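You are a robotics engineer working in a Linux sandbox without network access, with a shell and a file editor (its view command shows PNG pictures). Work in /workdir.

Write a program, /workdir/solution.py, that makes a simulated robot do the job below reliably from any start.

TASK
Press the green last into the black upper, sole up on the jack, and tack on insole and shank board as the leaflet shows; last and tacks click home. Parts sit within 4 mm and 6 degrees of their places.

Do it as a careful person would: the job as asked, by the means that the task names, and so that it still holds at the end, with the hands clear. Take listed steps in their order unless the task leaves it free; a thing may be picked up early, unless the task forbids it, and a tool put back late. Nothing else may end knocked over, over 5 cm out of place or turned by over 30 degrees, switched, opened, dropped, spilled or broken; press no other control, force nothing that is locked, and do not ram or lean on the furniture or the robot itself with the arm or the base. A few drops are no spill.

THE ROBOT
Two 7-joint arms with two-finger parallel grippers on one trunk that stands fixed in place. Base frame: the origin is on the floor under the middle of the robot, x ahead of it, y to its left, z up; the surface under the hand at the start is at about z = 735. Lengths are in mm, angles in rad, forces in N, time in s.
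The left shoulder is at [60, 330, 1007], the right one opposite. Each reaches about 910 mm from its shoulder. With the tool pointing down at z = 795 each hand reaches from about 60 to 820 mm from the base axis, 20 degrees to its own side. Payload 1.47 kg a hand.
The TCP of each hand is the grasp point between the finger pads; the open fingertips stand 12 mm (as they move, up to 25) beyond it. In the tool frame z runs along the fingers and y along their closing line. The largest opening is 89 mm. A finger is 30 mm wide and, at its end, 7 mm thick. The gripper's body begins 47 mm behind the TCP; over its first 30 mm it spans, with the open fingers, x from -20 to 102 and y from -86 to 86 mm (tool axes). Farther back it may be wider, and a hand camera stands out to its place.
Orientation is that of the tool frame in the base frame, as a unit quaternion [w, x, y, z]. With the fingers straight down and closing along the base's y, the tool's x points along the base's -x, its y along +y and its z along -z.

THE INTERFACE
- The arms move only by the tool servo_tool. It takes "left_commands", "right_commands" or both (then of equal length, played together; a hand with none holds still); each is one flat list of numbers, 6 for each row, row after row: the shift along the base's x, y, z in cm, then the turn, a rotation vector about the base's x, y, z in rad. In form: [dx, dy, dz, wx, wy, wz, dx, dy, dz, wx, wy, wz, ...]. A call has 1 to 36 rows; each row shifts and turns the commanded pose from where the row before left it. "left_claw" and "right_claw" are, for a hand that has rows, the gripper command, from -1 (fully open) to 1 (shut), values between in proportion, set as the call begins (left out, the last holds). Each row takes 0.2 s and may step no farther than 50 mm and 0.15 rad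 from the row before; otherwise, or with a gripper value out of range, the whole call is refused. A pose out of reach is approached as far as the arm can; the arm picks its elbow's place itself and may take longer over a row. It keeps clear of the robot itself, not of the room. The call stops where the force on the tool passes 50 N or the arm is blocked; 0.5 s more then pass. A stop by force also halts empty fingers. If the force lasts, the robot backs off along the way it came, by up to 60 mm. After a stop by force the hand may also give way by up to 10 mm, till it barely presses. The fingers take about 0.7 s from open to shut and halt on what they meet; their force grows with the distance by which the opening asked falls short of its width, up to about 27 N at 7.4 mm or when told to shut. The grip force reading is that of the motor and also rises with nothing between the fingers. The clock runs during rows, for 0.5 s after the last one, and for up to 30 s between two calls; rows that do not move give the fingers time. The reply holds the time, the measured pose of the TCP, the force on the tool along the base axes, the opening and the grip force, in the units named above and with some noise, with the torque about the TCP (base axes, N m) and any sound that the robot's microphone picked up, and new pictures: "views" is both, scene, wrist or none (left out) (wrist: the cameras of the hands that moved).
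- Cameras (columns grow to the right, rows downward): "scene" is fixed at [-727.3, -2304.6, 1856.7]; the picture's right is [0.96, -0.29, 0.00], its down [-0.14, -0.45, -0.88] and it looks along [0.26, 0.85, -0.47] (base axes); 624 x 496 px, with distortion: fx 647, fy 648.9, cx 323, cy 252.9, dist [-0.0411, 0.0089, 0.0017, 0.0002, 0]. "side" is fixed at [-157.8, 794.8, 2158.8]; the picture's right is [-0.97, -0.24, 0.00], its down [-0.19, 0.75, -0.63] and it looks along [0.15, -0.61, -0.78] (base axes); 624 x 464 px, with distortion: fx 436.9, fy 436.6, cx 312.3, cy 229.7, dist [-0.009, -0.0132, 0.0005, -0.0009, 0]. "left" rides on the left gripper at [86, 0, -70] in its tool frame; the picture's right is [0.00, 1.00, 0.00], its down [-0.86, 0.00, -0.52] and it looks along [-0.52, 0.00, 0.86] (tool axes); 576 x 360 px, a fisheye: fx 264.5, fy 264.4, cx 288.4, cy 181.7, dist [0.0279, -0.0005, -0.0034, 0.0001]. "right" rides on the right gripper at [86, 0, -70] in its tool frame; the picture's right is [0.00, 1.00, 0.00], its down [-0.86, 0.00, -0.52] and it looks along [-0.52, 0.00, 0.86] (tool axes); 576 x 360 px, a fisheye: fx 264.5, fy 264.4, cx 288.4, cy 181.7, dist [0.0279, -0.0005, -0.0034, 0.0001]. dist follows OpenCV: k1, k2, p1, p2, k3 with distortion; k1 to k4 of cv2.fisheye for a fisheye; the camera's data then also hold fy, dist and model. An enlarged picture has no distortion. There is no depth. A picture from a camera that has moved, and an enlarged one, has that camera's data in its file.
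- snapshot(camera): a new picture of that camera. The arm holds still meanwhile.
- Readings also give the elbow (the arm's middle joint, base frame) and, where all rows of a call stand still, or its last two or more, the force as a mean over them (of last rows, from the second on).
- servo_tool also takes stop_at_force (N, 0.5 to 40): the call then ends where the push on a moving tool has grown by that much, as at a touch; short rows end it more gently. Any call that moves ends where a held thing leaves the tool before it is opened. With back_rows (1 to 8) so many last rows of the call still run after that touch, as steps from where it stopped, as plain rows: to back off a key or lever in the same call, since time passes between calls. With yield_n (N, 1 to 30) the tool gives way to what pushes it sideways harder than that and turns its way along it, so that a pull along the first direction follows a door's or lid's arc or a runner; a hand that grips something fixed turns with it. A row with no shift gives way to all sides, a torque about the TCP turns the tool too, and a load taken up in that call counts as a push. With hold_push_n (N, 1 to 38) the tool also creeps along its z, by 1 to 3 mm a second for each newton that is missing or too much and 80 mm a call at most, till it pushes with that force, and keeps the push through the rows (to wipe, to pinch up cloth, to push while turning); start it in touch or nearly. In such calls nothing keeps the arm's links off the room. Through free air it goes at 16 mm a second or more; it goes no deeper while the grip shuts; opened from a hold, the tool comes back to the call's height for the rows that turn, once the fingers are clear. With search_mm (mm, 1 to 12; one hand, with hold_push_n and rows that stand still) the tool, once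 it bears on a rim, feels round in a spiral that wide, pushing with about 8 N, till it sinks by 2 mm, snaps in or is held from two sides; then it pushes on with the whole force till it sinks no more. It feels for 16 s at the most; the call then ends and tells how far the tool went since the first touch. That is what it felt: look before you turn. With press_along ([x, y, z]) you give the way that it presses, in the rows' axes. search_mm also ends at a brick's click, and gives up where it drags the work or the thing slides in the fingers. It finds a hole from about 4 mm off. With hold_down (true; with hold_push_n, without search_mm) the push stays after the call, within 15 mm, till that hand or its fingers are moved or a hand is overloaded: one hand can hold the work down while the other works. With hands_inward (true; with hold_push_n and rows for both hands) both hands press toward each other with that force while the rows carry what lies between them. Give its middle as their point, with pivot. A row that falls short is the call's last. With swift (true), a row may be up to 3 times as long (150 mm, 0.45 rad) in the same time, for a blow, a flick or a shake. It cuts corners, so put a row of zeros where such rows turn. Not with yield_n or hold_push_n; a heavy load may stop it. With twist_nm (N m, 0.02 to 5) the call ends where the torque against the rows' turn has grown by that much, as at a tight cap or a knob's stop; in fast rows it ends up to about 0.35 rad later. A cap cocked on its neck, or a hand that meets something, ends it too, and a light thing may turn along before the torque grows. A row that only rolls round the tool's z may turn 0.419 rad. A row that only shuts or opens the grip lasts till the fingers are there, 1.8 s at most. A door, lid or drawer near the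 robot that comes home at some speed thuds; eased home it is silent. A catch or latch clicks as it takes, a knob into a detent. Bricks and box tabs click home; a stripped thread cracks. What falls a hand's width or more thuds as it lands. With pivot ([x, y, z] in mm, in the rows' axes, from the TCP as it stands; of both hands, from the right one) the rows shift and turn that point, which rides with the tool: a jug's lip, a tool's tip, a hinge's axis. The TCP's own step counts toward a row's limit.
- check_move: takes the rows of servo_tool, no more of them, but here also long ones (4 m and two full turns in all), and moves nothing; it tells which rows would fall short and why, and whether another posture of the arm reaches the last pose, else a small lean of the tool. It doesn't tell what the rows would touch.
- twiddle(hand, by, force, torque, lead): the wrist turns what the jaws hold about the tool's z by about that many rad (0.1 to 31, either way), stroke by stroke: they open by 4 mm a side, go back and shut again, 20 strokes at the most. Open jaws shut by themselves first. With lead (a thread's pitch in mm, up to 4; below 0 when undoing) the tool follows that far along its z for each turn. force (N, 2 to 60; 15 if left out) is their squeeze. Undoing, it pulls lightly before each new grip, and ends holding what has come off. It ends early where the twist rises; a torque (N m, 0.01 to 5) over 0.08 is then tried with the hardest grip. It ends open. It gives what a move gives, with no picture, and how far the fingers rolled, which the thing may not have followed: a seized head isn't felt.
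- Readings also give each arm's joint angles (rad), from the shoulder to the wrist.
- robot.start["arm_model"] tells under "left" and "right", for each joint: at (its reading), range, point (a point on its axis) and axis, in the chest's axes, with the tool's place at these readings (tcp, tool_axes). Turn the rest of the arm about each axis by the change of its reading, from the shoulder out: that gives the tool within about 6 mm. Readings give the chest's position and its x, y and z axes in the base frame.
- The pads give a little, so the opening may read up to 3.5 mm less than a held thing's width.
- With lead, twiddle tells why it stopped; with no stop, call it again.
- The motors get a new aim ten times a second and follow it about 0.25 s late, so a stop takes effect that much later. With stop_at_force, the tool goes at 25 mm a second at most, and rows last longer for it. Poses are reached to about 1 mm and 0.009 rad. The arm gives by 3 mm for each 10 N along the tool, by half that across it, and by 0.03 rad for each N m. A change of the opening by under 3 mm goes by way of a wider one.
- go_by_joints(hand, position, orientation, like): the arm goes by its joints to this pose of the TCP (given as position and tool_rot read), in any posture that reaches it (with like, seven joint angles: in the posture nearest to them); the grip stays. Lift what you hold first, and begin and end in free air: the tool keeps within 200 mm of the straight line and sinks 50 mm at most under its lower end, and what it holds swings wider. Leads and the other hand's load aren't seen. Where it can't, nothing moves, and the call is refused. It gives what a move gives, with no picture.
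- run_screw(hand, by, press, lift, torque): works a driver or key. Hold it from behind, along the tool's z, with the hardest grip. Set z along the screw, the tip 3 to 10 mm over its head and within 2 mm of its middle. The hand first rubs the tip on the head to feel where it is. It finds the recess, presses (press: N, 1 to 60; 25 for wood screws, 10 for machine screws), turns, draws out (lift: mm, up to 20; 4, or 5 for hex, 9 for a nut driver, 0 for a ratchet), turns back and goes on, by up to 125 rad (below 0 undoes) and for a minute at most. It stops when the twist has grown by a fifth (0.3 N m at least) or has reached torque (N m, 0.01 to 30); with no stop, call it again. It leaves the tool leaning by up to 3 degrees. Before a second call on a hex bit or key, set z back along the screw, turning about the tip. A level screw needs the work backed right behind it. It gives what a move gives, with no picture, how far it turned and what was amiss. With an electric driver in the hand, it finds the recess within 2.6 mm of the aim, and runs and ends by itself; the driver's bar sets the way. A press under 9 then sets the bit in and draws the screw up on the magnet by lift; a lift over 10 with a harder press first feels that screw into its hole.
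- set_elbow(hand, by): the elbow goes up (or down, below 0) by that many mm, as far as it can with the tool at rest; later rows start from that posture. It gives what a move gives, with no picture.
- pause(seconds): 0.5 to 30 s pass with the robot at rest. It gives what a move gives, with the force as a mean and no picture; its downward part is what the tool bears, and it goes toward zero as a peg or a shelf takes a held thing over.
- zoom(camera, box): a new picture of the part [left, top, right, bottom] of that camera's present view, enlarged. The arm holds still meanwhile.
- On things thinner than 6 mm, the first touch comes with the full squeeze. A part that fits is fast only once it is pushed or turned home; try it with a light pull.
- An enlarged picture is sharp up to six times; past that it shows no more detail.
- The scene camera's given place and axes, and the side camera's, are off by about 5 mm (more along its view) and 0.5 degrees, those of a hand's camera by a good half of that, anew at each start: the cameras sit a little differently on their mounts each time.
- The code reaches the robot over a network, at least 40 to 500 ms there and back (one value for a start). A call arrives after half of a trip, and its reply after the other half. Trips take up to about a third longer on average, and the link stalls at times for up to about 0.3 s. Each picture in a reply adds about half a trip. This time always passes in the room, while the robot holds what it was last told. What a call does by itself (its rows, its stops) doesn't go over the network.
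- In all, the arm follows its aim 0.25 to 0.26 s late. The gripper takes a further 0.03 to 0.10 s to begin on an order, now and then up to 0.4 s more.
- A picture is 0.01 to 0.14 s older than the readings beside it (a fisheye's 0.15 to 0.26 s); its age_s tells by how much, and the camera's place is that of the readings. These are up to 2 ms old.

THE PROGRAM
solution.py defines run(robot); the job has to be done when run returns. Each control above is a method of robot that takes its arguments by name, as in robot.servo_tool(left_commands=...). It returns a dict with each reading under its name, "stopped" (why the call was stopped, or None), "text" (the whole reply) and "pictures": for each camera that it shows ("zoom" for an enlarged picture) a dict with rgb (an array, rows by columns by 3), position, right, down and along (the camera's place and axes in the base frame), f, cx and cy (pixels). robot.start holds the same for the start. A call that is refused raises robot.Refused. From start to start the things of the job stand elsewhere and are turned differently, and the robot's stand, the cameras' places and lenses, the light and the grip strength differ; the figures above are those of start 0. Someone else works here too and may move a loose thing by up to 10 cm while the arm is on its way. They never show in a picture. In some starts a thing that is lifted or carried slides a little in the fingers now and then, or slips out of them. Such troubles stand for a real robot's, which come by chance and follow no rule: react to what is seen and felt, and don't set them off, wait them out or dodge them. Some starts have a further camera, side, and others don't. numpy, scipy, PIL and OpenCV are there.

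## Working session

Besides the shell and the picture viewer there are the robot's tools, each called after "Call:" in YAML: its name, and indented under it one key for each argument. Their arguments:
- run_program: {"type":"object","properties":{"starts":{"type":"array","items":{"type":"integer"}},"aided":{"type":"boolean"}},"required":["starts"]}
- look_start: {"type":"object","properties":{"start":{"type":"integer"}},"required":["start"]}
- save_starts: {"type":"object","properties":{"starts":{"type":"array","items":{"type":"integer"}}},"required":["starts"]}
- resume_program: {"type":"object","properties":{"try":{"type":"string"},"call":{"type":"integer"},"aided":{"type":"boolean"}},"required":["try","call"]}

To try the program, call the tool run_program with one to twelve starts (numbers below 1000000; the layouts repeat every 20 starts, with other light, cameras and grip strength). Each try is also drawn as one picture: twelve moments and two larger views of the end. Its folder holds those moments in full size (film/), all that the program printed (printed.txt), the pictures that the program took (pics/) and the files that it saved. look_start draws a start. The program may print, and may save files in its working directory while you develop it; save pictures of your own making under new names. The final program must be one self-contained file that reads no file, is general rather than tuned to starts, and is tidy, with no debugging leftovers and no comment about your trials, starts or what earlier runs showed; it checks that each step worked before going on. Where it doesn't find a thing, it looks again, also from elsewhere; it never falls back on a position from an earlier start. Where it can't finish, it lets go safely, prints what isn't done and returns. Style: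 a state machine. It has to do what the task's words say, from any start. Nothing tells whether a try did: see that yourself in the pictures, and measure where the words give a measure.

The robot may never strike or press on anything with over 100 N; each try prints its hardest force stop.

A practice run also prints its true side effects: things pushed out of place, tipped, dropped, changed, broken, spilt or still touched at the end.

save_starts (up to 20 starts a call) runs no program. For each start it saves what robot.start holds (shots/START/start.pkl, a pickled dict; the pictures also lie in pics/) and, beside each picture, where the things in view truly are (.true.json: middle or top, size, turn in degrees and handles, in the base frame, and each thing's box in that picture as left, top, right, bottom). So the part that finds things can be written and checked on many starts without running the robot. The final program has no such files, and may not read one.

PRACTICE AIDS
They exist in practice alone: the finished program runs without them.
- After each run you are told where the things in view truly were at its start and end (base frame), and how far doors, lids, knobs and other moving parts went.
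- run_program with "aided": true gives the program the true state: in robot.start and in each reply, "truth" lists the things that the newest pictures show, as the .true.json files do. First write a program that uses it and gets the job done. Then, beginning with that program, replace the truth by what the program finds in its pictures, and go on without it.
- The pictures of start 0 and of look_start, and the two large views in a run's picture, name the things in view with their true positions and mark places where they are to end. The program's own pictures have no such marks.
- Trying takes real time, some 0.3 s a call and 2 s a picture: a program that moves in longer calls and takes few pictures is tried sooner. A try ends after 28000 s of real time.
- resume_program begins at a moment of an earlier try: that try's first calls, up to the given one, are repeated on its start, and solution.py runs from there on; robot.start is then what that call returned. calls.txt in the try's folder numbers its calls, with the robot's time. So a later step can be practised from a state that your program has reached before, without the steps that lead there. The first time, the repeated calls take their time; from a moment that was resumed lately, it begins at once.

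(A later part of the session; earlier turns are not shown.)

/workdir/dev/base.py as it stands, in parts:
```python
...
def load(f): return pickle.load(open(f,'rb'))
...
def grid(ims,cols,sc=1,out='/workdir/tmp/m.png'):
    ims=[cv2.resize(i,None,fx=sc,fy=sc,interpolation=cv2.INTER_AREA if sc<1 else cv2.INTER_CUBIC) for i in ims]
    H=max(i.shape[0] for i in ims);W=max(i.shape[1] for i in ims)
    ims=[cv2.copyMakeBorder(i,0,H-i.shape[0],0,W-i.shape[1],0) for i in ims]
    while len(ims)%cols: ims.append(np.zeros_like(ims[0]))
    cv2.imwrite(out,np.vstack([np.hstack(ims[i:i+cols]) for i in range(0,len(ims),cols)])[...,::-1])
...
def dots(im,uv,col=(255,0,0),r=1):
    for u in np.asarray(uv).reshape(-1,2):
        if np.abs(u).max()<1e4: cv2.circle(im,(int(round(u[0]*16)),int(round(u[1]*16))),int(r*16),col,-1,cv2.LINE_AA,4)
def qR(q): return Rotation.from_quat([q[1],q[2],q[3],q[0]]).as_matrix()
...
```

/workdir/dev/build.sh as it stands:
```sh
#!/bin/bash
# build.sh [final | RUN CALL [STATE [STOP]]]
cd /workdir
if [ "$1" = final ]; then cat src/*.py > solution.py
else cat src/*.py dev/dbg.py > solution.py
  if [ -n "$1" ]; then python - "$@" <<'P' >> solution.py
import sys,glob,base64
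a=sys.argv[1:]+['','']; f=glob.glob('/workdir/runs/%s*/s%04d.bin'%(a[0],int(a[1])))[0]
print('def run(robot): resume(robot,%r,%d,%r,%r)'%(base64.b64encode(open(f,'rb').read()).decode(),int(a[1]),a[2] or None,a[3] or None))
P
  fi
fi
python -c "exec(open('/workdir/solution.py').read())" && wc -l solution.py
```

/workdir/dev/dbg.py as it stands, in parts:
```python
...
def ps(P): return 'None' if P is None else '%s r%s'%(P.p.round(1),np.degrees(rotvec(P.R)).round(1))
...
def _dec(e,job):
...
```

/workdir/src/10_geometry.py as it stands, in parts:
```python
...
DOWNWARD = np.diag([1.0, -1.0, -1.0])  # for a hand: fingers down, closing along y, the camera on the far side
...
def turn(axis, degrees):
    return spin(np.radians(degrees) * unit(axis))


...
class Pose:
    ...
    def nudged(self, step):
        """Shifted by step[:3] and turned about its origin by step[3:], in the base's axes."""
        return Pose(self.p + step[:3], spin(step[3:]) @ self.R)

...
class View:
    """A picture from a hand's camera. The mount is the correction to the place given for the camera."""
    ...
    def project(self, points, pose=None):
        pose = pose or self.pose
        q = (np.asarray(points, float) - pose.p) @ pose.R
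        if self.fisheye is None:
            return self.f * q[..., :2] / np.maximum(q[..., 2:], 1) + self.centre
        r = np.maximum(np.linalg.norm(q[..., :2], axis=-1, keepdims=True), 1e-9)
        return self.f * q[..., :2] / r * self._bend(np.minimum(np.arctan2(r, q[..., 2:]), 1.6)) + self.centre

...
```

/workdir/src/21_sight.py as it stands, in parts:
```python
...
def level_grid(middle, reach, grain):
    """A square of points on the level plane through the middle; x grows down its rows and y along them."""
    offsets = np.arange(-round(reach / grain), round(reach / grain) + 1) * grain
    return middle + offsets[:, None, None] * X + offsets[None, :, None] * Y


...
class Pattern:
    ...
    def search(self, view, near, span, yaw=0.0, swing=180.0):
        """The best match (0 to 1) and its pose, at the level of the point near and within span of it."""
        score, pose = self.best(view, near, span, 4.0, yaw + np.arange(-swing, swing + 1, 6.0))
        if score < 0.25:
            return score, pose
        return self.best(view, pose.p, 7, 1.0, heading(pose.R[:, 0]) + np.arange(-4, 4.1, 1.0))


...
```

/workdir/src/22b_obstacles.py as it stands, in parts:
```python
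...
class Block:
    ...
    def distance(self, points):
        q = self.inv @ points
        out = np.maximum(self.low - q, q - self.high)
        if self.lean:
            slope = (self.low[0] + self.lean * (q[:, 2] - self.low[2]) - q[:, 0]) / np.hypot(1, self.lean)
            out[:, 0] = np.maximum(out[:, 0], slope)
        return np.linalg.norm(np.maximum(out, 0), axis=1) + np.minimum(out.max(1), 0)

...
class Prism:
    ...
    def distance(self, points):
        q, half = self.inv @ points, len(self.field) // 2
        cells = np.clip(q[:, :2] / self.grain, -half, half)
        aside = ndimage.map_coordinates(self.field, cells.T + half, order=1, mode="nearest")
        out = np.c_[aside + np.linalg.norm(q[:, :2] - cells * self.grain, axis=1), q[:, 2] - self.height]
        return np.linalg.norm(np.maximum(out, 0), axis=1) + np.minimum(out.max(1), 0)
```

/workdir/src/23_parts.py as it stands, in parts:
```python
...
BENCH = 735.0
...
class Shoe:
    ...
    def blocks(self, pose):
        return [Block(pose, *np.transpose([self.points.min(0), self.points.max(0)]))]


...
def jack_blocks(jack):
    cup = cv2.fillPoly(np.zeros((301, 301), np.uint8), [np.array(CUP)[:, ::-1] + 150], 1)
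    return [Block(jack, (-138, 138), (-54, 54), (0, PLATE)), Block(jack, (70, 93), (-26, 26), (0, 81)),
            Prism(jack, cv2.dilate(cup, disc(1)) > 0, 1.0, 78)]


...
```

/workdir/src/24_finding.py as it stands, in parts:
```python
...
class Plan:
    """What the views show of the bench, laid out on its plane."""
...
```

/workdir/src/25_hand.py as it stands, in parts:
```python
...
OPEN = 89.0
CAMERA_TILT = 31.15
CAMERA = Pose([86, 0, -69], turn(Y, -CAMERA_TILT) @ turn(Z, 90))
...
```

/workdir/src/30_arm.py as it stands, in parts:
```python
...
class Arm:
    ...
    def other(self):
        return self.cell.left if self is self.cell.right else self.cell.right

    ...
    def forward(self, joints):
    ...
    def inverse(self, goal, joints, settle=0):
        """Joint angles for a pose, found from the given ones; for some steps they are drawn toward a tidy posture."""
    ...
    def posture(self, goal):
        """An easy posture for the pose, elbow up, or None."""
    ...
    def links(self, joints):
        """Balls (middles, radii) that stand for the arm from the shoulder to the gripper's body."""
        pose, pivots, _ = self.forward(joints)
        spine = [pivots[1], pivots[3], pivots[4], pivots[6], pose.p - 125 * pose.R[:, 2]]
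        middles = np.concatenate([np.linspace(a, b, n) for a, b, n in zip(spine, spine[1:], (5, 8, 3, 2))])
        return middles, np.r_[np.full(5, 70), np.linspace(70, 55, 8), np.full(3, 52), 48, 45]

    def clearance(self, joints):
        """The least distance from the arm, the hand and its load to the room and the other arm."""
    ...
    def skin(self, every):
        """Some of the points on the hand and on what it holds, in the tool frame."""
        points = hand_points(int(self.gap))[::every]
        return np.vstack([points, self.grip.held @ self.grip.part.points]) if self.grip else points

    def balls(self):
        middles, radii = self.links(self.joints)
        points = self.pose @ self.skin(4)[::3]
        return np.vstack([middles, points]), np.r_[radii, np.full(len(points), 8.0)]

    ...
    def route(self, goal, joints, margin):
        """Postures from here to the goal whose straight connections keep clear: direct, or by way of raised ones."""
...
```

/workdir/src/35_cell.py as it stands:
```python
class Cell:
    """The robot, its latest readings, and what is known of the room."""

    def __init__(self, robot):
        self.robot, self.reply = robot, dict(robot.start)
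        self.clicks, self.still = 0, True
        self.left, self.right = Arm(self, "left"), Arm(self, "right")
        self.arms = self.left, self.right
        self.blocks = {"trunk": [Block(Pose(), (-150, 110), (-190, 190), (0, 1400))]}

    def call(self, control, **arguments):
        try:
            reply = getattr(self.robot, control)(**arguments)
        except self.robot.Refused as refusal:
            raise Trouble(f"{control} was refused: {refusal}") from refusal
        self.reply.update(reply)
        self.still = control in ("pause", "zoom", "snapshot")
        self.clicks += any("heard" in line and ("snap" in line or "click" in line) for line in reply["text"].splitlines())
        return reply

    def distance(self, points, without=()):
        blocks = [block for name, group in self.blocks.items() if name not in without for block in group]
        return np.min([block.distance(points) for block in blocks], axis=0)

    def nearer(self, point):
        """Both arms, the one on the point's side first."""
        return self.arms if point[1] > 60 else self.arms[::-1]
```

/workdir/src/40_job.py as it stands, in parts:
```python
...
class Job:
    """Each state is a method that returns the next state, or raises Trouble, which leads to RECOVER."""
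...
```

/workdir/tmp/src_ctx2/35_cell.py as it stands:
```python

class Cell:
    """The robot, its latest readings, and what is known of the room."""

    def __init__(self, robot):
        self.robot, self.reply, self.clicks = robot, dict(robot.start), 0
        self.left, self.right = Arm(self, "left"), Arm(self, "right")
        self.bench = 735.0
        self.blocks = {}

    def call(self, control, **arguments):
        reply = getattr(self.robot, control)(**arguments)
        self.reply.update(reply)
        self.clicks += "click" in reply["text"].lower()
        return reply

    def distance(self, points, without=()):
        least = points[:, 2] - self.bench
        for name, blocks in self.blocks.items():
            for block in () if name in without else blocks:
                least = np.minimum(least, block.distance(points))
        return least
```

```bash
cd /workdir && cat src/24_finding.py dev/dbg.py; sed -n 298,308p src/40_job.py; cat dev/base.py dev/vs.py
```

```text
# ---------------------------------------------------------------- finding the parts in pictures


def find_heads(view, level):
    """The yellow patches that are about as large as a tack's head at this level: their middles (pixels) and masks."""
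    scale = view.scale(view.on_plane(view.centre, level * Z))
    mask = cv2.morphologyEx(np.uint8(paint(view, "yellow") > 0.5), cv2.MORPH_CLOSE, disc(max(1.5, 1.5 * scale)))
    _, labels, stats, middles = cv2.connectedComponentsWithStats(mask)
    return [(middles[i], labels == i) for i in range(1, len(stats)) if 35 < stats[i, cv2.CC_STAT_AREA] / scale**2 < 700]


def find_head(view, near, leeway):
    """The head nearest to a point, if there is one within the leeway."""
    def away(head):
        return np.linalg.norm(head[0] - view.project(near)) / view.scale(near)

    return min((head for head in find_heads(view, near[2]) if away(head) < leeway), key=away, default=None)


def pin_marks(view, tack):
    """Points along that part of the pin which the head does not hide from the view."""
    slant = np.radians(np.clip(angle(tack.R[:, 0], tack.p - view.pose.p), 25, 90))
    return np.outer(np.linspace(min(1.5 + FLANGE / np.tan(slant), PIN - 6), PIN - 2.5, 24), X)


def find_pin(view, tack, leeway, swing):
    """Looks for the pin's two edges within so many mm and degrees of the tack's pin.

    Returns how clear they are (0 to 1.5), and two pixels on the line between them.
    """
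    grain, marks = 0.13, pin_marks(view, tack)
    along, across = marks[:, :1] - marks[:, 0].mean(), unit(np.cross(tack.R[:, 0], tack.p - view.pose.p))
    offsets = np.arange(-leeway - 2.7, leeway + 2.7, grain)
    image = cv2.GaussianBlur(tones(view.rgb), (0, 0), 0.2 * view.scale(tack.p)) * np.float32([0.6, 3, 2])
    best = -1.0, None
    for slope in np.tan(np.radians(np.arange(-swing, swing + 0.1, 1.0))):
        points = (tack @ marks)[:, None] + across * (offsets + slope * along)[..., None]
        strip = ndimage.uniform_filter1d(sample(image, view.project(points)), 5, axis=0)
        edge = np.sqrt(np.minimum(np.linalg.norm(np.gradient(strip, grain, axis=1), axis=-1), 0.8)).mean(0)
        score = np.minimum(edge[10:-30], edge[30:-10]) + (edge[10:-30] + edge[30:-10] - edge[:-40] - edge[40:]) / 2
        if score.max() > best[0]:
            best = float(score.max()), view.project(points[[0, -1], score.argmax() + 20])
    return best


def pin_misses(views, tack, lines):
    """How far (mm) the tack's pin is from the planes in which the views saw it."""
    return np.concatenate([(tack @ pin_marks(view, tack)[[0, -1]] - view.pose.p) @ unit(np.cross(*view.rays(pixels)))
                           for view, pixels in zip(views, lines)])


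def tack_pose(middle, direction):
    """The pose of a tack from the middle of its head and the direction of its pin."""
    direction = unit(direction)
    up = Z if abs(direction[2]) < 0.9 else X
    return Pose(middle + HEAD / 2 * direction, frame(direction, up - direction * (up @ direction)))


def fit_tack(views, near, leeway):
    """A tack that lies or stands near a point, from views in which its whole head shows; or None."""
    heads = [find_head(view, near, leeway) for view in views]
    if any(head is None for head in heads):
        return None
    middle = triangulate(views, [pixel for pixel, _ in heads])

    def overlap(tack):
        masks = [(SPOOL.mask(view, tack) > 0, mask) for view, (_, mask) in zip(views, heads)]
        return min((a & b).sum() / (a | b).sum() for a, b in masks)

    lying = max((tack_pose(middle, turn(Z, yaw) @ X + rise * Z) for yaw in range(0, 180, 12) for rise in (-0.35, 0, 0.35)),
                key=overlap)
    standing = tack_pose(middle, -Z)
    if overlap(standing) > overlap(lying):
        return standing if overlap(standing) > 0.75 else None
    lying = fit_shape(SPOOL, views, lying, [1, 1, 1, 20, 20, 20], reach=(1.5, 1, 0.6))[1]
    tacks = [tack_pose(lying @ SPOOL.middle, way * lying.R[:, 0]) for way in (1, -1)]
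    tack = max(tacks, key=lambda t: sum(find_pin(view, t, 1.0, 4)[0] for view in views))
    middle, direction, seen = tack @ SPOOL.middle, tack.R[:, 0], [find_pin(view, tack, 1.0, 4)[1] for view in views]
    step = solve(lambda s: pin_misses(views, tack_pose(middle, direction + s), seen), [0.04] * 3, 0.4)
    tack = tack_pose(middle, direction + step)
    return tack if overlap(tack) > 0.8 else None


def fit_held_tack(views, tool, held):
    """The tack's pose in the tool frame, from the hand's own view and one from the side; or None."""
    start, heads = held, [np.argwhere(paint(view, "yellow") > 0.5)[:, ::-1] for view in views]
    for leeways in (((2.5, 2), (5, 14)), ((1.5, 2), (2, 5))):
        tack = tool @ held
        lines = [find_pin(view, tack, *leeway) for view, leeway in zip(views, leeways)]
        rims = []
        for view, head in zip(views, heads):
            along = unit(view.project(tack @ X) - view.project(tack.p))
            head = head[np.linalg.norm(head - view.project(tack.p), axis=1) < 13 * view.scale(tack.p)]
            if len(head) > 8 * view.scale(tack.p) ** 2:
                rims.append((view, along, np.percentile(head @ along, 99.5)))

        def misses(step):
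            moved = tool @ start.nudged(step)
            ends = [((view.project(moved @ SPOOL.corners[-1]) @ along).max() - rim) / view.scale(moved.p) / 4
                    for view, along, rim in rims]
            return np.r_[pin_misses(views, moved, [pixels for _, pixels in lines]), ends]

        held = start.nudged(solve(misses, [4, 1.5, 4, 0.015, 0.15, 0.015], 0.25))
    return held if min(clear for clear, _ in lines) > 0.55 else None


class Plan:
    """What the views show of the bench, laid out on its plane."""

    def __init__(self, views, middle, reach, grain):
        self.middle, self.points, self.grain = middle, level_grid(middle, reach, grain), grain
        self.mat, self.white = (self.painted(views, name) for name in ("mat", "white"))

    def painted(self, views, name):
        laid = [lay(view, paint(view, name), self.points) for view in views]
        return np.any([(share > 0.5) & seen for share, seen in laid], axis=0)

    def screen(self, azimuth):
        """From 0 to 1, how much stands close by the middle toward this azimuth."""
        q = (self.points - self.middle) @ turn(Z, azimuth)
        return 1 - self.mat[(q[..., 0] > 11) & (q[..., 0] < 24) & (np.abs(q[..., 1]) < 10)].mean()

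    def relief(self, view, tack):
        """What the view from above shows round a tack. It is all taken to be as high as the tack block."""
        q = tack.inv @ view.on_plane(view.project(self.points), tack.p, tack.R[:, 2])
        itself = (q[..., 0] > -HEAD - 2) & (q[..., 0] < PIN + 2) & (np.abs(q[..., 1]) < np.where(q[..., 0] < 2, FLANGE + 2, 3.5))
        marked = np.uint8(~self.painted([view], "mat or its glow") & ~itself)
        return Prism(Pose(self.middle), cv2.morphologyEx(marked, cv2.MORPH_OPEN, disc(2)) > 0, self.grain, 24)

    def leaflets(self, beyond):
        """A block for each of the big white boards that lean on the bench beyond this x."""
        paper = np.uint8(self.white & ~self.mat & (self.points[..., 0] > beyond))
        paper = cv2.morphologyEx(paper, cv2.MORPH_CLOSE, disc(6 / self.grain))
        labels = ndimage.label(paper)[0]
        cores = cv2.erode(np.uint8(ndimage.binary_fill_holes(paper)), disc(40 / self.grain), borderValue=0)
        blocks = []
        for label in set(labels[cores > 0]) - {0}:
            points = self.points[labels == label]

            def front(yaw):
                turned = points @ turn(Z, yaw)
                return turned[turned[:, 0] < np.percentile(turned[:, 0], 0.1) + 12]

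            yaw = max(range(-20, 21), key=lambda y: len(front(y)))
            edge = front(yaw)
            blocks.append(Block(Pose(BENCH * Z, turn(Z, yaw)), edge[:, 0].min() + np.array([-4, 200]),
                                (edge[:, 1].min() - 10, edge[:, 1].max() + 10), (0, 270), LEAN))
        return blocks


def match_shoe(shoe, view, poses, leeway):
    """Shifts each pose across the view to where the shoe's paint best fills its silhouette. Gives scores and poses."""
    def small(image):
        return cv2.resize(np.float32(image), None, fx=0.25, fy=0.25, interpolation=cv2.INTER_AREA)

    share = small((2 * paint(view, *shoe.paints) - 1) * (1 - hidden_by(view, view.hands)))
    matches = []
    for pose in poses:
        middle = pose @ shoe.solid.middle
        scale = view.scale(middle) / 4
        mask, pad = small(shoe.solid.mask(view, pose)), int(leeway * scale)
        ring = cv2.dilate(mask, disc(10 * scale)) - mask
        kernel = mask / (2 * mask.sum() + 1) - ring / (2 * ring.sum() + 1)
        _, score, _, at = cv2.minMaxLoc(cv2.matchTemplate(np.pad(share, pad), kernel, cv2.TM_CCORR))
        found = view.on_plane(view.project(middle) + 4 * (np.array(at) - pad), middle, view.pose.R[:, 2])
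        matches.append((score, pose.shifted(found - middle)))
    return matches


def fit_lying_shoe(shoe, views, rough):
    """The shoe on the bench near a rough pose, whichever side it lies on. The first view is the one from above."""
    guesses = []
    for end, roll in itertools.product((0, 180), (180, 100, -100, 0)):
        poses = [shoe.resting(rough.p, heading(rough.R[:, 0]) + end + yaw, roll) for yaw in range(-18, 19, 6)]
        pose = max(match_shoe(shoe, views[0], poses, 60), key=first)[1]
        pose = shoe.resting(pose @ shoe.solid.middle, heading(pose.R[:, 0]), roll)
        guesses.append((sum(match_shoe(shoe, view, [pose], 6)[0][0] for view in views), pose))
    best = 0.0, None
    for _, guess in sorted(guesses, key=first, reverse=True)[:3]:
        best = max(best, fit_shape(shoe.solid, views, guess, [15, 15, 3, 8, 4, 8]), key=first)
        if best[0] > 0.7:
            break
    return best


# ---- development only
import pickle as _pk, traceback as _tb, time as _tm
np.set_printoptions(precision=1,suppress=True,linewidth=200)
_n=[0]; _truth={}; _tag=['']; _job=[None]
_call=Cell.call
def _logged(self,control,**a):
    _n[0]+=1
    try: r=_call(self,control,**a)
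    except Trouble as e: print('   [%d]'%_n[0],str(e)[:200]); raise
    if r.get('truth') is not None and r.get('pictures'):
        seen={}
        for t in r['truth']: seen.setdefault(t['name'],[]).append(t)
        _truth.update(seen)
    snd=[l for l in r['text'].split('\n') if l.startswith('heard')]
    st=r['stopped'] or ''
    if 'as much as was asked' in st: st='touch %s'%[h.pose.p for h in self.arms if h.name+'_commands' in a][0]
    if st or snd: print('   [%d]'%_n[0],st[:120],*snd)
    return r
Cell.call=_logged
_pic=Arm.picture
def _saved(self,*a,**k):
    v=_pic(self,*a,**k); v.n=_n[0]; v.tag=_tag[0]; v.arm=self.name
    v.tools={h.name:(h.pose.p,h.pose.R,h.gap) for h in(self,self.other)}; v.truth=dict(_truth)
    d=dict(v.__dict__); d['tones']=None; d['given']=(v.given.p,v.given.R); d['pose']=(v.pose.p,v.pose.R); d['rgb']=cv2.imencode('.png',v.rgb)[1]
    _pk.dump(d,open('v%04d.pkl'%_n[0],'wb')); return v
Arm.picture=_saved
def ps(P): return 'None' if P is None else '%s r%s'%(P.p.round(1),np.degrees(rotvec(P.R)).round(1))
def psu(P): return '%s r%s'%(P.p.round(1),np.degrees(rotvec(P.R@DOWNWARD)).round(1))
def tr(*names):
    for n in names:
        for t in _truth.get(n,[]): print('   truth',n,t['centre'],t['yaw'],t['tilt'])
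_NAMES={'upper':'moulded upper','last':'tack-holed last','insole':'punched insole','shank board':'shank board'}
def _spy(name,fmt):
    f=globals()[name]
    def g(*a,**k):
        r=f(*a,**k); s=fmt(r,*a)
        if s: print('   [%d] %s'%(_n[0],name),s)
        return r
    globals()[name]=g
_spy('fit_shape',lambda r,s,*a: None if s is SPOOL else '%.2f mid %s %s'%(r[0],r[1]@s.middle,(ps if r[1].R[2,2]>-.5 else psu)(r[1])))
_spy('fit_holes',lambda r,s,*a: 'n%d %s miss %.2f'%(len(s),ps(r[0]),r[1]))
_spy('fit_mount',lambda r,s,*a: 'n%s %s miss %.2f'%([len(x) for x in s],ps(r[0]),r[1]))
_spy('fit_tack',lambda r,*a: 'None' if r is None else 'head %s az %.0f el %.0f'%(r@SPOOL.middle,heading(r.R[:,0]),np.degrees(np.arcsin(r.R[2,0]))))
_spy('fit_held_tack',lambda r,v,t,*a: 'None' if r is None else 'tip %s in tool %s askew %.1f'%(t@r@(PIN*X),r@(PIN*X),angle(t.R@r.R[:,0],-Z)))
_spy('triangulate',lambda r,*a: str(r) if _tag[0]=='DRIVE_TACK' else None)
_take=Arm.take
def _took(self,*a):
    try: _take(self,*a)
    finally: print('   [%d] take'%_n[0],self.name,self.pose.p,'gap %.1f asked %.1f'%(self.gap,self.asked))
Arm.take=_took
def _enc(o):
    if isinstance(o,(Pose,Block,Prism,Plan,View)): return ('obj',type(o).__name__,{k:_enc(v) for k,v in o.__dict__.items() if k!='tones'})
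    if isinstance(o,(Shoe,Sheet,Tack)): return ('part',o.name)
    if isinstance(o,Arm): return ('arm',o.name)
    if isinstance(o,Grip): return ('grip',[_enc(x) for x in o])
    if isinstance(o,dict): return ('dict',[(_enc(k),_enc(v)) for k,v in o.items()])
    if isinstance(o,(list,tuple)): return ('list',[_enc(x) for x in o])
    return ('raw',o)
def _dec(e,job):
    if e[0]=='obj':
        C=globals()[e[1]]; o=C.__new__(C); o.__dict__.update({k:_dec(v,job) for k,v in e[2].items()}); o.tones=None; return o
    if e[0]=='part': return [p for p in(STRAYS,UPPER,LAST,INSOLE,SHANK,*TACKS) if p.name==e[1]][0]
    if e[0]=='arm': return getattr(job,e[1])
    if e[0]=='grip': return Grip(*[_dec(x,job) for x in e[1]])
    if e[0]=='dict': return {_dec(k,job):_dec(v,job) for k,v in e[1]}
    if e[0]=='list': return [_dec(x,job) for x in e[1]]
    return e[1]
def _wrap(name):
    f=getattr(Job,name.lower())
    def g(self):
        _tag[0]=name; _job[0]=self
        if name!='NEXT': print('%d t%.0f %s'%(_n[0],self.cell.reply['time_s'],name),self.part.name if self.part else '')
        if name!='NEXT' and _n[0]:
            st={k:getattr(self,k) for k in('todo','uncalibrated','rounds','heads','seen','jack','seat','tack')}
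            st['blocks']={k:v for k,v in self.blocks.items() if k!='jack'}
            st['arms']=[(a.mount,a.grip,a.asked) for a in self.cell.arms]; st['state']=name
            st['mat']=None if self.plan is None else np.packbits(self.plan.mat)
            import zlib; open('s%04d.bin'%_n[0],'wb').write(zlib.compress(_pk.dumps(_enc(st))))
        try: return f(self)
        except Trouble: raise
        except Exception: print(_tb.format_exc()[-900:]); raise
        finally:
            if name.startswith(('CHECK','PRESS_LAST','PICK_S','SEAT','TURN')) and self.part: tr(*[_NAMES[p.name] for p in(UPPER,LAST,INSOLE,SHANK) if p.name==_was[0]])
            _was[0]=self.part.name if self.part else ''
    setattr(Job,name.lower(),g)
_was=['']
for _s in State:
    if _s is not State.DONE: _wrap(_s.name)
def resume(robot,blob,n,state=None,stop=None):
    import zlib,base64
    job=Job(robot); st=_dec(_pk.loads(zlib.decompress(base64.b64decode(blob))),job); _n[0]=n
    for k in('todo','uncalibrated','rounds','heads','seen','jack','seat','tack'): setattr(job,k,st[k])
    job.blocks.update(st['blocks']); job.blocks['jack']=jack_blocks(job.jack); job.cell.still=False
    for a,(m,g,k) in zip(job.cell.arms,st['arms']): a.mount,a.grip,a.asked=m,g,k
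    P=Plan.__new__(Plan); P.middle=np.array([560,0,BENCH]); P.grain=4.; P.points=level_grid(P.middle,620,4.); P.mat=np.unpackbits(st['mat'])[:311*311].reshape(311,311)>0
    job.plan=P
    if isinstance(job.part,Tack): job.views=[None]
    first_state=getattr(job,(state or st['state']).lower()); job.survey=first_state
    if stop: setattr(job,stop.lower(),lambda:State.DONE)
    job.run()
            raise Trouble(f"the {sheet.name} has been moved")
        if not arm.feel(tool, 2, step=3):
            arm.trim(tool)
        elif arm.pose.p[2] > tool.p[2] + 4:
            raise Trouble(f"the fingers met something on their way to the {sheet.name}")
        arm.take(sheet, pose, sheet.width - 5)
        arm.rise(30, step=10)
        arm.rise(max(40, self.seat.p[2] + 60 - arm.pose.p[2] + tip_reach(arm.gap)), step=30)
        return State.LAY_SHEET

    def lay_sheet(self):
import pickle,glob,json,sys
import numpy as np
np.set_printoptions(precision=2,suppress=True,linewidth=200)
for _f in sorted(glob.glob('/workdir/src/*.py')): exec(compile(open(_f).read(),_f,'exec'))
def load(f): return pickle.load(open(f,'rb'))
def mount6(c): return Pose(c[:3],spin(c[3:6]))
def grid(ims,cols,sc=1,out='/workdir/tmp/m.png'):
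    ims=[cv2.resize(i,None,fx=sc,fy=sc,interpolation=cv2.INTER_AREA if sc<1 else cv2.INTER_CUBIC) for i in ims]
    H=max(i.shape[0] for i in ims);W=max(i.shape[1] for i in ims)
    ims=[cv2.copyMakeBorder(i,0,H-i.shape[0],0,W-i.shape[1],0) for i in ims]
    while len(ims)%cols: ims.append(np.zeros_like(ims[0]))
    cv2.imwrite(out,np.vstack([np.hstack(ims[i:i+cols]) for i in range(0,len(ims),cols)])[...,::-1])
def gam(rgb,g=.7): return (255*(rgb/255.)**g).astype(np.uint8)
def dots(im,uv,col=(255,0,0),r=1):
    for u in np.asarray(uv).reshape(-1,2):
        if np.abs(u).max()<1e4: cv2.circle(im,(int(round(u[0]*16)),int(round(u[1]*16))),int(r*16),col,-1,cv2.LINE_AA,4)
def qR(q): return Rotation.from_quat([q[1],q[2],q[3],q[0]]).as_matrix()
def tool(c,h): return Pose(c[h+'_position'],qR(c[h+'_tool_rot']))
def lv(run,n):
    f=glob.glob('/workdir/runs/%03d_*/v%04d.pkl'%(run,n))[0] if isinstance(run,int) else run
    d=load(f); v=View.__new__(View); v.__dict__.update(d); v.tones=None; v.rgb=cv2.imdecode(d['rgb'],1); v.given=Pose(*d['given']); v.pose=Pose(*d['pose']); v.hands=[Pose(*v.tools[v.arm][:2])@k for k in in_the_way(v.tools[v.arm][2])] if len(v.hands)==16 else v.hands; return v
def lvs(run,start='*',tag=None):
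    V=[lv(f,0) for f in sorted(glob.glob('/workdir/runs/%03d_start%s/v[0-9][0-9][0-9][0-9].pkl'%(run,start)))]
    return [v for v in V if tag is None or v.tag==tag]
def lab(im,t): im=np.ascontiguousarray(im); cv2.putText(im,str(t),(4,22),0,.8,(255,255,0),2); return im
def ps(P): return '%s r%s'%(P.p.round(1),np.degrees(rotvec(P.R)).round(1))
def psu(P): return '%s r%s'%(P.p.round(1),np.degrees(rotvec(P.R@DOWNWARD)).round(1))
DATA=[(17,1),(17,2),(17,3),(18,0),(18,6),(18,10),(18,15),(18,19),(18,12)]
def TT(v,n,i=0):
    t=v.truth[n][i]; return Pose(t['centre'],turn(Z,t['yaw']))
def cal(r,s,tag=None):
    M=load('/workdir/tmp/mounts.pkl'); V=lvs(r,s,tag)
    for v in V: v.pose=v.given@Pose(*M[r,s,v.arm])
    return V

def T6(t):
    "true tack pose (frame under head, x along pin)"
    e=np.radians(t['tilt']-90); a=np.radians(t['yaw']+90); d=np.array([np.cos(e)*np.cos(a),np.cos(e)*np.sin(a),np.sin(e)])
    return np.array(t['centre'],float),d
# vs.py run[:start[:tag]] cols scale [n ...|a-b]
exec(open('/workdir/dev/base.py').read())
r=sys.argv[1].split(':'); V=lvs(int(r[0]),*r[1:]); sel=[]
for a in sys.argv[4:]:
    a=[int(x) for x in a.split('-')]; sel+=range(a[0],a[-1]+1)
if sel: V=[v for v in V if v.n in sel]
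grid([lab(gam(v.rgb,.8),'%d %s'%(v.n,v.arm[0])) for v in V],int(sys.argv[2]),float(sys.argv[3]))
```

```bash
cd /workdir && dev/build.sh
```

```text
1961 solution.py
```

Call:
run_program:
  starts: [12]
  aided: true

```text
start 12: the program ran to its end; ended at 457 s after 236 calls; force stops 0; side effects: none; picture: runs/020_start12/film.png
truly, at the start (base frame, mm): moulded upper middle [421.0, 197.0, 773.0], turned 0.0 degrees; punched insole middle [421.0, -92.0, 750.0], turned 0.0 degrees; shank board middle [366.0, -182.0, 750.0], turned 0.0 degrees; tack-holed last middle [356.0, 317.0, 777.0], turned -4.0 degrees; insole tack middle [236.0, -183.0, 741.0], turned -135.0 degrees; insole tack middle [254.0, -250.0, 741.0], turned 10.0 degrees; insole tack middle [500.0, -252.0, 741.0], turned -166.0 degrees; cork filler middle [435.0, -338.0, 751.0], turned 0.0 degrees; tan lift middle [424.0, -425.0, 752.0], turned 0.0 degrees; tack block middle [380.0, -250.0, 746.0], turned -90.0 degrees; ribbed heel tip middle [348.0, -425.0, 753.0], turned -90.0 degrees; steel shank strip middle [310.0, -338.0, 750.0], turned 0.0 degrees; dark lift middle [502.0, -425.0, 752.0], turned 0.0 degrees; soling parts board middle [385.0, -440.0, 742.0], turned -90.0 degrees; chestnut lift middle [270.0, -425.0, 752.0], turned 0.0 degrees; left-foot leather outsole middle [385.0, -530.0, 751.0], turned 0.0 degrees
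truly, at the end (base frame, mm): moulded upper middle [421.0, 197.0, 773.0], turned 0.0 degrees; punched insole middle [421.0, -92.0, 750.0], turned 0.0 degrees; shank board middle [366.0, -182.0, 750.0], turned 0.0 degrees; tack-holed last middle [356.0, 317.0, 777.0], turned -4.0 degrees; insole tack middle [236.0, -183.0, 741.0], turned -135.0 degrees; insole tack middle [254.0, -250.0, 741.0], turned 10.0 degrees; insole tack middle [500.0, -252.0, 741.0], turned -166.0 degrees; ribbed heel tip middle [348.0, -425.0, 753.0], turned -90.0 degrees; steel shank strip middle [310.0, -338.0, 750.0], turned 0.0 degrees; tan lift middle [424.0, -425.0, 752.0], turned 0.0 degrees; cork filler middle [435.0, -338.0, 751.0], turned 0.0 degrees; chestnut lift middle [270.0, -425.0, 752.0], turned 0.0 degrees; soling parts board middle [385.0, -440.0, 742.0], turned -90.0 degrees; tack block middle [380.0, -250.0, 746.0], turned -90.0 degrees; dark lift middle [502.0, -425.0, 752.0], turned 0.0 degrees; left-foot leather outsole middle [385.0, -530.0, 751.0], turned 0.0 degrees
0 t0 SURVEY clearing of the jack
26 t60 CALIBRATE clearing of the jack
   [36] fit_mount n[9, 6] [0.3 0.3 1.4] r[ 0.1 -0.3 -0.2] miss 0.14
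36 t80 CALIBRATE clearing of the jack
CALIBRATE: the insole's holes were seen too seldom
36 t80 RECOVER clearing of the jack
36 t80 CALIBRATE clearing of the jack
CALIBRATE: the insole's holes were seen too seldom
56 t110 RECOVER clearing of the jack
56 t110 CALIBRATE clearing of the jack
CALIBRATE: the insole's holes were seen too seldom
76 t151 RECOVER clearing of the jack
76 t151 CALIBRATE clearing of the jack
CALIBRATE: the insole's holes were seen too seldom
96 t189 RECOVER clearing of the jack
96 t189 CALIBRATE clearing of the jack
CALIBRATE: the insole's holes were seen too seldom
116 t225 RECOVER clearing of the jack
116 t225 CALIBRATE clearing of the jack
CALIBRATE: the insole's holes were seen too seldom
136 t263 RECOVER clearing of the jack
136 t263 CALIBRATE clearing of the jack
CALIBRATE: the insole's holes were seen too seldom
156 t302 RECOVER clearing of the jack
156 t302 CALIBRATE clearing of the jack
CALIBRATE: the insole's holes were seen too seldom
176 t338 RECOVER clearing of the jack
176 t338 CALIBRATE clearing of the jack
CALIBRATE: the insole's holes were seen too seldom
196 t378 RECOVER clearing of the jack
196 t378 CALIBRATE clearing of the jack
CALIBRATE: the insole's holes were seen too seldom
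216 t418 RECOVER clearing of the jack
216 t418 CALIBRATE clearing of the jack
CALIBRATE: the insole's holes were seen too seldom
236 t457 RECOVER clearing of the jack
236 t457 GIVE_UP clearing of the jack
not done: clearing of the jack, upper, last, insole, shank board, waist tack, heel tack, toe tack
```

```bash
cd /workdir && ls shots | head -30; ls runs/020_start12 | head -20; tail -3 runs/020_start12/calls.txt | cut -c1-600; python - <<'P'
import pickle
s=pickle.load(open('shots/12/start.pkl','rb'))
print({k:(v if k not in('pictures','text','arm_model','truth') else '...') for k,v in s.items()})
P
```

```text
0
1
10
11
12
13
14
15
16
17
18
19
2
3
4
5
6
7
8
9
calls.txt
film
film.png
pics
printed.txt
s0026.bin
s0036.bin
s0056.bin
s0076.bin
s0096.bin
s0116.bin
s0136.bin
s0156.bin
s0176.bin
s0196.bin
s0216.bin
s0236.bin
solution.py
v0005.pkl
v0008.pkl
234 454.0 s pause
235 454.1 s zoom
236 457.3 s go_by_joints
{'stopped': None, 'text': '...', 'time_s': 0.0, 'left_position': [439.8, 144.6, 1056.0], 'left_tool_rot': [0.0, 0.0, 1.0, 0.0], 'left_wrist_force': [0.2, 0.1, -0.4], 'left_torque': [-0.01, 0.0, 0.0], 'left_finger_gap': 88.9, 'left_grasp_force': 0.0, 'left_joint angles': [0.969, -0.216, -0.461, 1.99, -0.098, 1.347, -2.602], 'left_elbow': [65.5, 355.7, 1303.8], 'right_position': [416.2, -334.7, 1022.6], 'right_tool_rot': [0.0, 0.0, 1.0, 0.0], 'right_wrist_force': [0.4, -0.7, 0.1], 'right_torque': [0.0, 0.03, 0.01], 'right_finger_gap': 88.8, 'right_grasp_force': 0.1, 'right_joint angles': [1.248, -0.827, -0.911, 2.239, -0.623, 1.506, -2.564], 'right_elbow': [39.1, -529.3, 1230.1], 'chest position': [-0.0, 0.0, 1007.0], 'chest axes': [[1.0, 0.0004, 0.0], [-0.0004, 1.0, 0.0], [0.0, 0.0, 1.0]], 'pictures': '...', 'arm_model': '...'}
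```

```bash
cd /workdir && cat > dev/fake.py <<'P'
# offline: restore a Job from a snapshot with a kinematic fake robot
exec(open('/workdir/dev/base.py').read())
import zlib,re
_d=open('/workdir/dev/dbg.py').read()
exec(_d[_d.index('def _dec'):_d.index('def _wrap')])
class Fake:
    class Refused(Exception): pass
    def __init__(s,start): s.start=load('/workdir/shots/%d/start.pkl'%(start%20)); s.verbose=False
    def put(s,arm,q,pose=None):
        P=pose or arm.forward(q)[0]
        r={arm.name+'_position':P.p,arm.name+'_tool_rot':np.roll(Rotation.from_matrix(P.R).as_quat(),1),arm.name+'_joint angles':q,'stopped':None,'text':''}
        s.cell.reply.update(r); return r
    def go_by_joints(s,hand,position,orientation,like):
        if s.verbose: print('  go',hand,np.round(position),np.round(like,2))
        return s.put(getattr(s.cell,hand),np.array(like),Pose(position,qR(orientation)))
    def pause(s,seconds): return {'stopped':None,'text':''}
    def servo_tool(s,**k):
        for arm in s.cell.arms:
            if arm.name+'_commands' in k:
                P,q=arm.pose,arm.joints
                for row in np.reshape(k[arm.name+'_commands'],(-1,6)):
                    P=P.nudged(np.r_[row[:3]*10,row[3:]]); q2=arm.inverse(P,q)
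                    if q2 is None: print('  servo cannot follow',P.p); break
                    q=q2
                r=s.put(arm,q,P)
                if arm.name+'_claw' in k: r[arm.name+'_finger_gap']=(1-k[arm.name+'_claw'])*OPEN/2
        return r
def restore(run,n,start='*'):
    f=glob.glob('/workdir/runs/%03d_start%s/s%04d.bin'%(run,start,n))[0]
    rb=Fake(int(re.search(r'start(\d+)',f).group(1))); job=Job(rb); rb.cell=job.cell
    st=_dec(pickle.loads(zlib.decompress(open(f,'rb').read())),job)
    for k in('todo','uncalibrated','rounds','heads','seen','jack','seat','tack'): setattr(job,k,st[k])
    job.blocks.update(st['blocks']); job.blocks['jack']=jack_blocks(job.jack)
    for a,(m,g,k) in zip(job.cell.arms,st['arms']):
        a.mount,a.grip,a.asked=m,g,k; rb.put(a,a.posture(a.home),a.home)
    for a,e in zip(job.cell.arms,st.get('readings',[])):
        rb.put(a,e[0],e[1]); job.cell.reply[a.name+'_finger_gap']=e[2]
    P=Plan.__new__(Plan); P.middle=np.array([560,0,BENCH]); P.grain=4.; P.points=level_grid(P.middle,620,4.); P.mat=np.unpackbits(st['mat'])[:311*311].reshape(311,311)>0
    job.plan=P
    return job
P
python - <<'P'
s=open('dev/dbg.py').read()
s=s.replace("st['state']=name","st['state']=name; st['readings']=[(a.joints,a.pose,a.gap) for a in self.cell.arms]")
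open('dev/dbg.py','w').write(s)
P
cat > tmp/t.py <<'P'
exec(open('/workdir/dev/fake.py').read())
job=restore(20,36)
print({k.name:ps(v) for k,v in job.seen.items()}, ps(job.jack))
arm=job.left
target=np.array([421,-92,752.])+[-10+20,-35,0]
for tilt,az,d in((0,0,300),(35,90,240),(30,135,240),(35,180,240)):
  for roll in (0,30,-30):
    R = turn(turn(Z, az) @ Y, tilt) @ turn(Z, roll) @ DOWNWARD @ turn(Y, CAMERA_TILT)
    pose = Pose(target - R @ (CAMERA.p + d * CAMERA.R[:, 2]), R)
    q=arm.posture(pose)
    print(tilt,az,roll,pose.p,q,None if q is None else (arm.clearance(q),arm.route(pose,q,20) is not None))
P
python tmp/t.py
```

```text
{} [402.   54.5 735. ] r[0. 0. 0.]
0 0 0 [ 393.09 -127.    948.46] [ 0.77  0.19  0.34  1.98 -0.75  0.86  1.56] (-32.17908733335084, True)
0 0 30 [ 398.17 -145.95  948.46] [ 0.94  0.44  0.26  1.58 -0.68  1.29  1.95] (-35.21306940180383, True)
0 0 -30 [ 398.17 -108.05  948.46] [ 0.6   0.04  0.34  2.24 -0.57  0.42  0.89] (-19.497203666260525, True)
35 90 0 [393.09 -48.73 863.78] None None
35 90 30 [398.17 -64.25 874.66] None None
35 90 -30 [398.17 -33.2  852.91] [ 0.57  0.09  0.22  2.47  2.72  0.42 -2.25] (3.4232636187892638, True)
30 135 0 [347.38 -81.29 856.78] [ 0.72  0.15  0.44  2.44 -1.87  0.74  2.89] (-37.971602588019024, True)
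30 135 30 [350.85 -98.64 865.27] [ 0.83  0.23  0.39  2.25 -1.35  0.85  2.92] (-44.33871361127095, True)
30 135 -30 [353.39 -63.27 851.87] [ 0.59  0.09  0.43  2.55 -2.5   0.62  2.91] (-26.964355223508917, True)
35 180 0 [ 321.68 -127.    842.04] [ 1.05  0.48  0.41  2.15 -1.57  1.3   2.54] (-52.69775097756771, True)
35 180 30 [ 325.84 -145.95  844.95] [ 1.18  0.63  0.31  1.83 -1.28  1.45  2.79] (-70.7634348848489, True)
35 180 -30 [ 325.84 -108.05  844.95] [ 0.85  0.29  0.47  2.39 -1.87  1.02  2.24] (-48.08161554156865, True)
```

```bash
cd /workdir && cat >> dev/fake.py <<'P'
def why(arm,q):
    pose=arm.forward(q)[0]; pts=pose@arm.skin(3); m,r=arm.links(q)
    E,S=np.vstack([pts,m]),np.r_[np.zeros(len(pts)),r]; out={}
    for k,g in arm.cell.blocks.items():
        d=np.min([b.distance(E) for b in g],axis=0)-S if g else np.array([999]); i=d.argmin(); out[getattr(k,'name',k)]=(round(d.min()),'hand' if i<len(pts) else i-len(pts))
    T,TS=arm.other.balls(); d=cdist(E,T)-TS-S[:,None]; i,j=np.unravel_index(d.argmin(),d.shape); out['other']=(round(d.min()),'hand' if i<len(pts) else i-len(pts),j)
    return {k:v for k,v in out.items() if v[0]<40}
P
sed -i 's/(arm.clearance(q),arm.route(pose,q,20) is not None))/why(arm,q))/' tmp/t.py; python tmp/t.py; python - <<'P'
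exec(open('/workdir/dev/fake.py').read())
job=restore(20,36); a=job.left
print(a.links(a.joints)[0]); print(a.pivots)
P
```

```text
{} [402.   54.5 735. ] r[0. 0. 0.]
0 0 0 [ 393.09 -127.    948.46] [ 0.77  0.19  0.34  1.98 -0.75  0.86  1.56] {'trunk': (-32, np.int64(6))}
0 0 30 [ 398.17 -145.95  948.46] [ 0.94  0.44  0.26  1.58 -0.68  1.29  1.95] {'trunk': (-35, np.int64(3))}
0 0 -30 [ 398.17 -108.05  948.46] [ 0.6   0.04  0.34  2.24 -0.57  0.42  0.89] {'trunk': (-19, np.int64(7))}
35 90 0 [393.09 -48.73 863.78] None None
35 90 30 [398.17 -64.25 874.66] None None
35 90 -30 [398.17 -33.2  852.91] [ 0.57  0.09  0.22  2.47  2.72  0.42 -2.25] {'trunk': (3, np.int64(6)), 'jack': (31, 'hand')}
30 135 0 [347.38 -81.29 856.78] [ 0.72  0.15  0.44  2.44 -1.87  0.74  2.89] {'trunk': (-38, np.int64(7)), 'jack': (35, 'hand')}
30 135 30 [350.85 -98.64 865.27] [ 0.83  0.23  0.39  2.25 -1.35  0.85  2.92] {'trunk': (-44, np.int64(6))}
30 135 -30 [353.39 -63.27 851.87] [ 0.59  0.09  0.43  2.55 -2.5   0.62  2.91] {'trunk': (-27, np.int64(7)), 'jack': (32, 'hand')}
35 180 0 [ 321.68 -127.    842.04] [ 1.05  0.48  0.41  2.15 -1.57  1.3   2.54] {'trunk': (-53, np.int64(3))}
35 180 30 [ 325.84 -145.95  844.95] [ 1.18  0.63  0.31  1.83 -1.28  1.45  2.79] {'trunk': (-71, np.int64(3))}
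35 180 -30 [ 325.84 -108.05  844.95] [ 0.85  0.29  0.47  2.39 -1.87  1.02  2.24] {'trunk': (-48, np.int64(6))}
[[  59.87  330.02 1007.  ]
 [  29.28  328.52 1074.84]
 [  -1.3   327.01 1142.67]
 [ -31.88  325.51 1210.51]
 [ -62.47  324.   1278.35]
 [ -62.47  324.   1278.35]
 [ -12.9   330.59 1282.41]
 [  36.67  337.18 1286.47]
 [  86.24  343.77 1290.54]
 [ 135.8   350.37 1294.6 ]
 [ 185.37  356.96 1298.66]
 [ 234.94  363.55 1302.73]
 [ 284.51  370.14 1306.79]
 [ 284.51  370.14 1306.79]
 [ 322.23  374.84 1258.29]
 [ 359.96  379.53 1209.8 ]
 [ 359.96  379.53 1209.8 ]
 [ 360.03  379.52 1185.  ]]
[[  59.87  330.02 1007.  ]
 [  59.87  330.02 1007.  ]
 [  24.15  381.91 1293.1 ]
 [  69.36  357.33 1303.3 ]
 [ 374.53  183.55 1302.7 ]
 [ 374.53  183.55 1302.7 ]
 [ 439.74  144.48 1205.7 ]]
```

View /workdir/runs/020_start12/film.png

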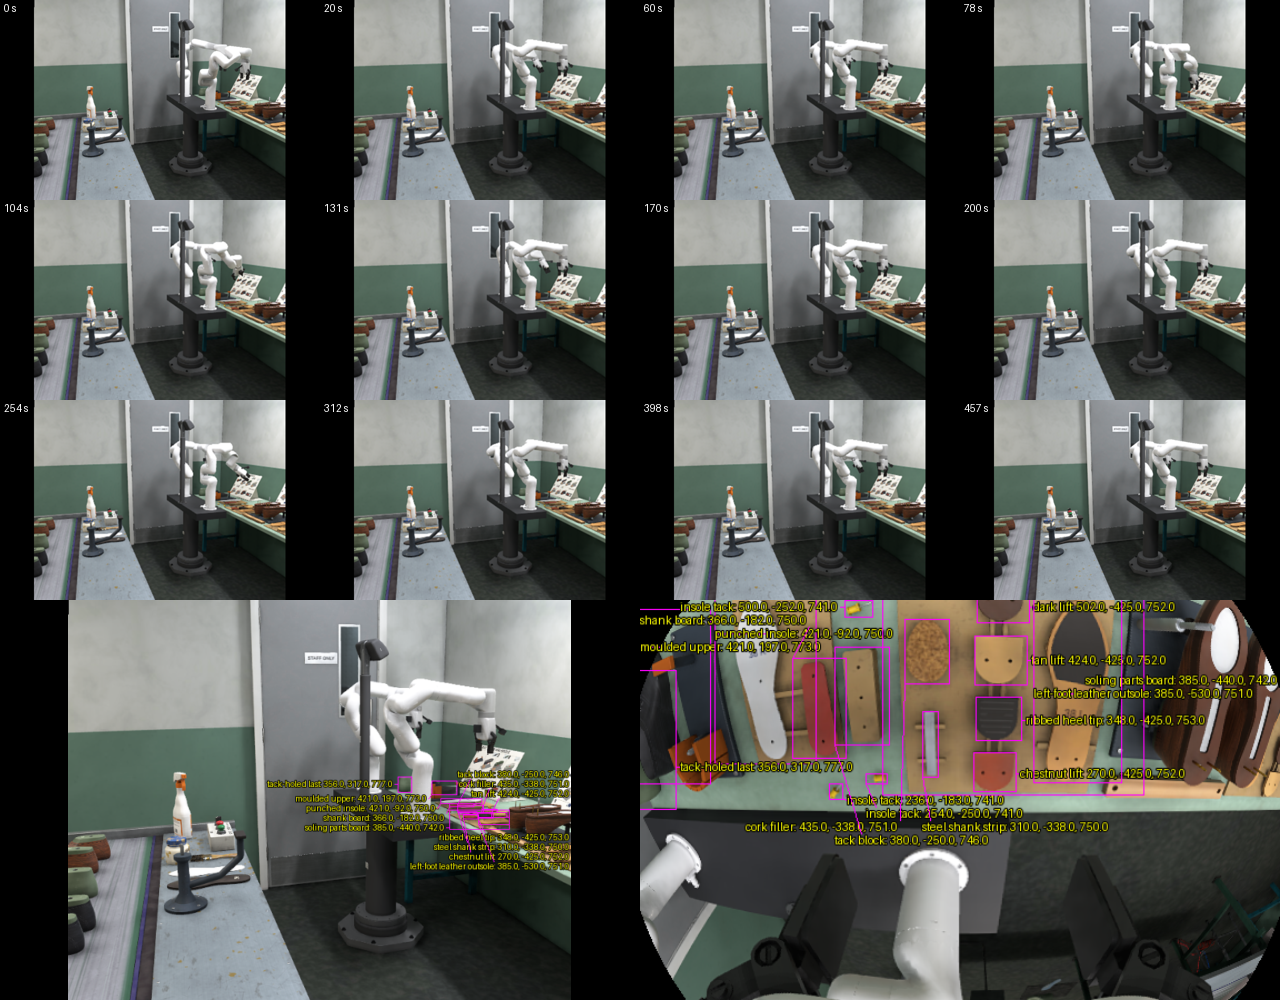

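```bash
cd /workdir && cat > tmp/t.py <<'P'
exec(open('/workdir/dev/base.py').read())
s=load('shots/0/start.pkl'); ims=[]
for c in('scene','side'):
    p=s['pictures'][c]; v=View(p,Pose(p['position'],np.column_stack([p['right'],p['down'],p['along']])),Pose()); im=cv2.resize(v.rgb,None,fx=2,fy=2)
    for x in(-200,-100,0):
        dots(im,2*v.project([[x,0,z] for z in range(740,1500,40)])+.5,(255,0,0),1.5)
    ims.append(im[100:700,300:950] if c=='scene' else im[:600,500:1150])
grid(ims,2)
P
python tmp/t.py
```

```text
(no output)
```

View /workdir/tmp/m.png

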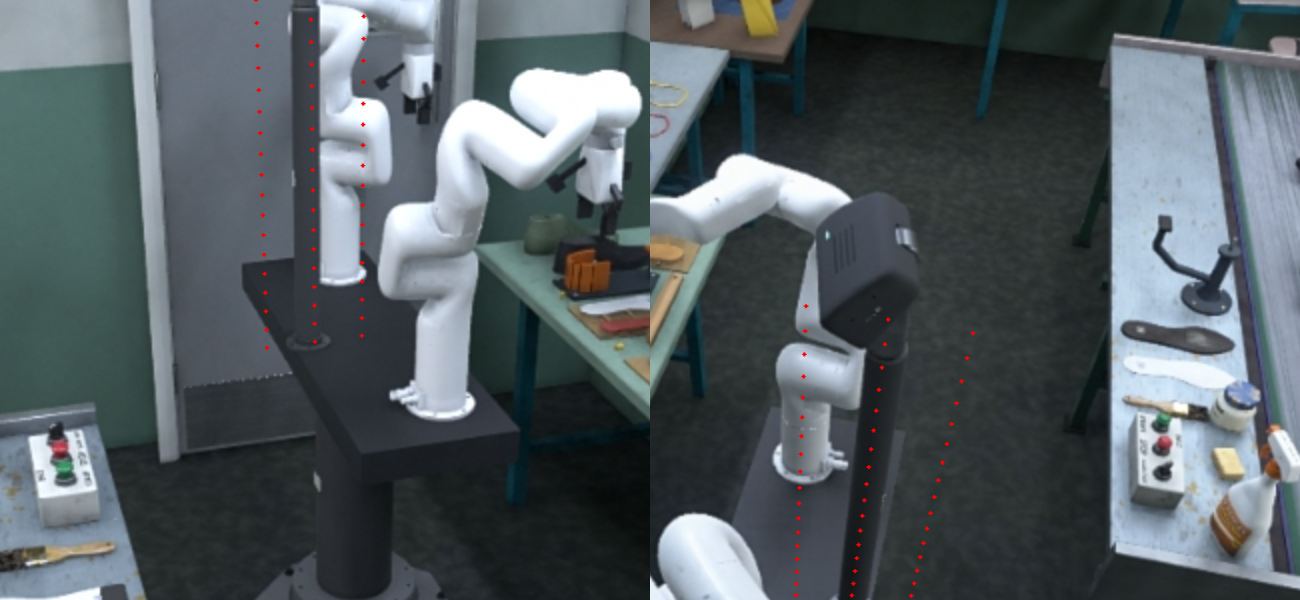

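```bash
cd /workdir && sed -i 's/self.blocks = {"trunk": \[Block(Pose(), (-150, 110), (-190, 190), (0, 1400))\]}/self.blocks = {"mast": [Block(Pose(), (-145, -85), (-30, 30), (0, 1600))]}/' src/35_cell.py && sed -i "s/job.blocks.update(st\['blocks'\]);/job.blocks.update(st['blocks']); job.blocks.pop('trunk',0);/" dev/fake.py && dev/build.sh
```

```text
1961 solution.py
```

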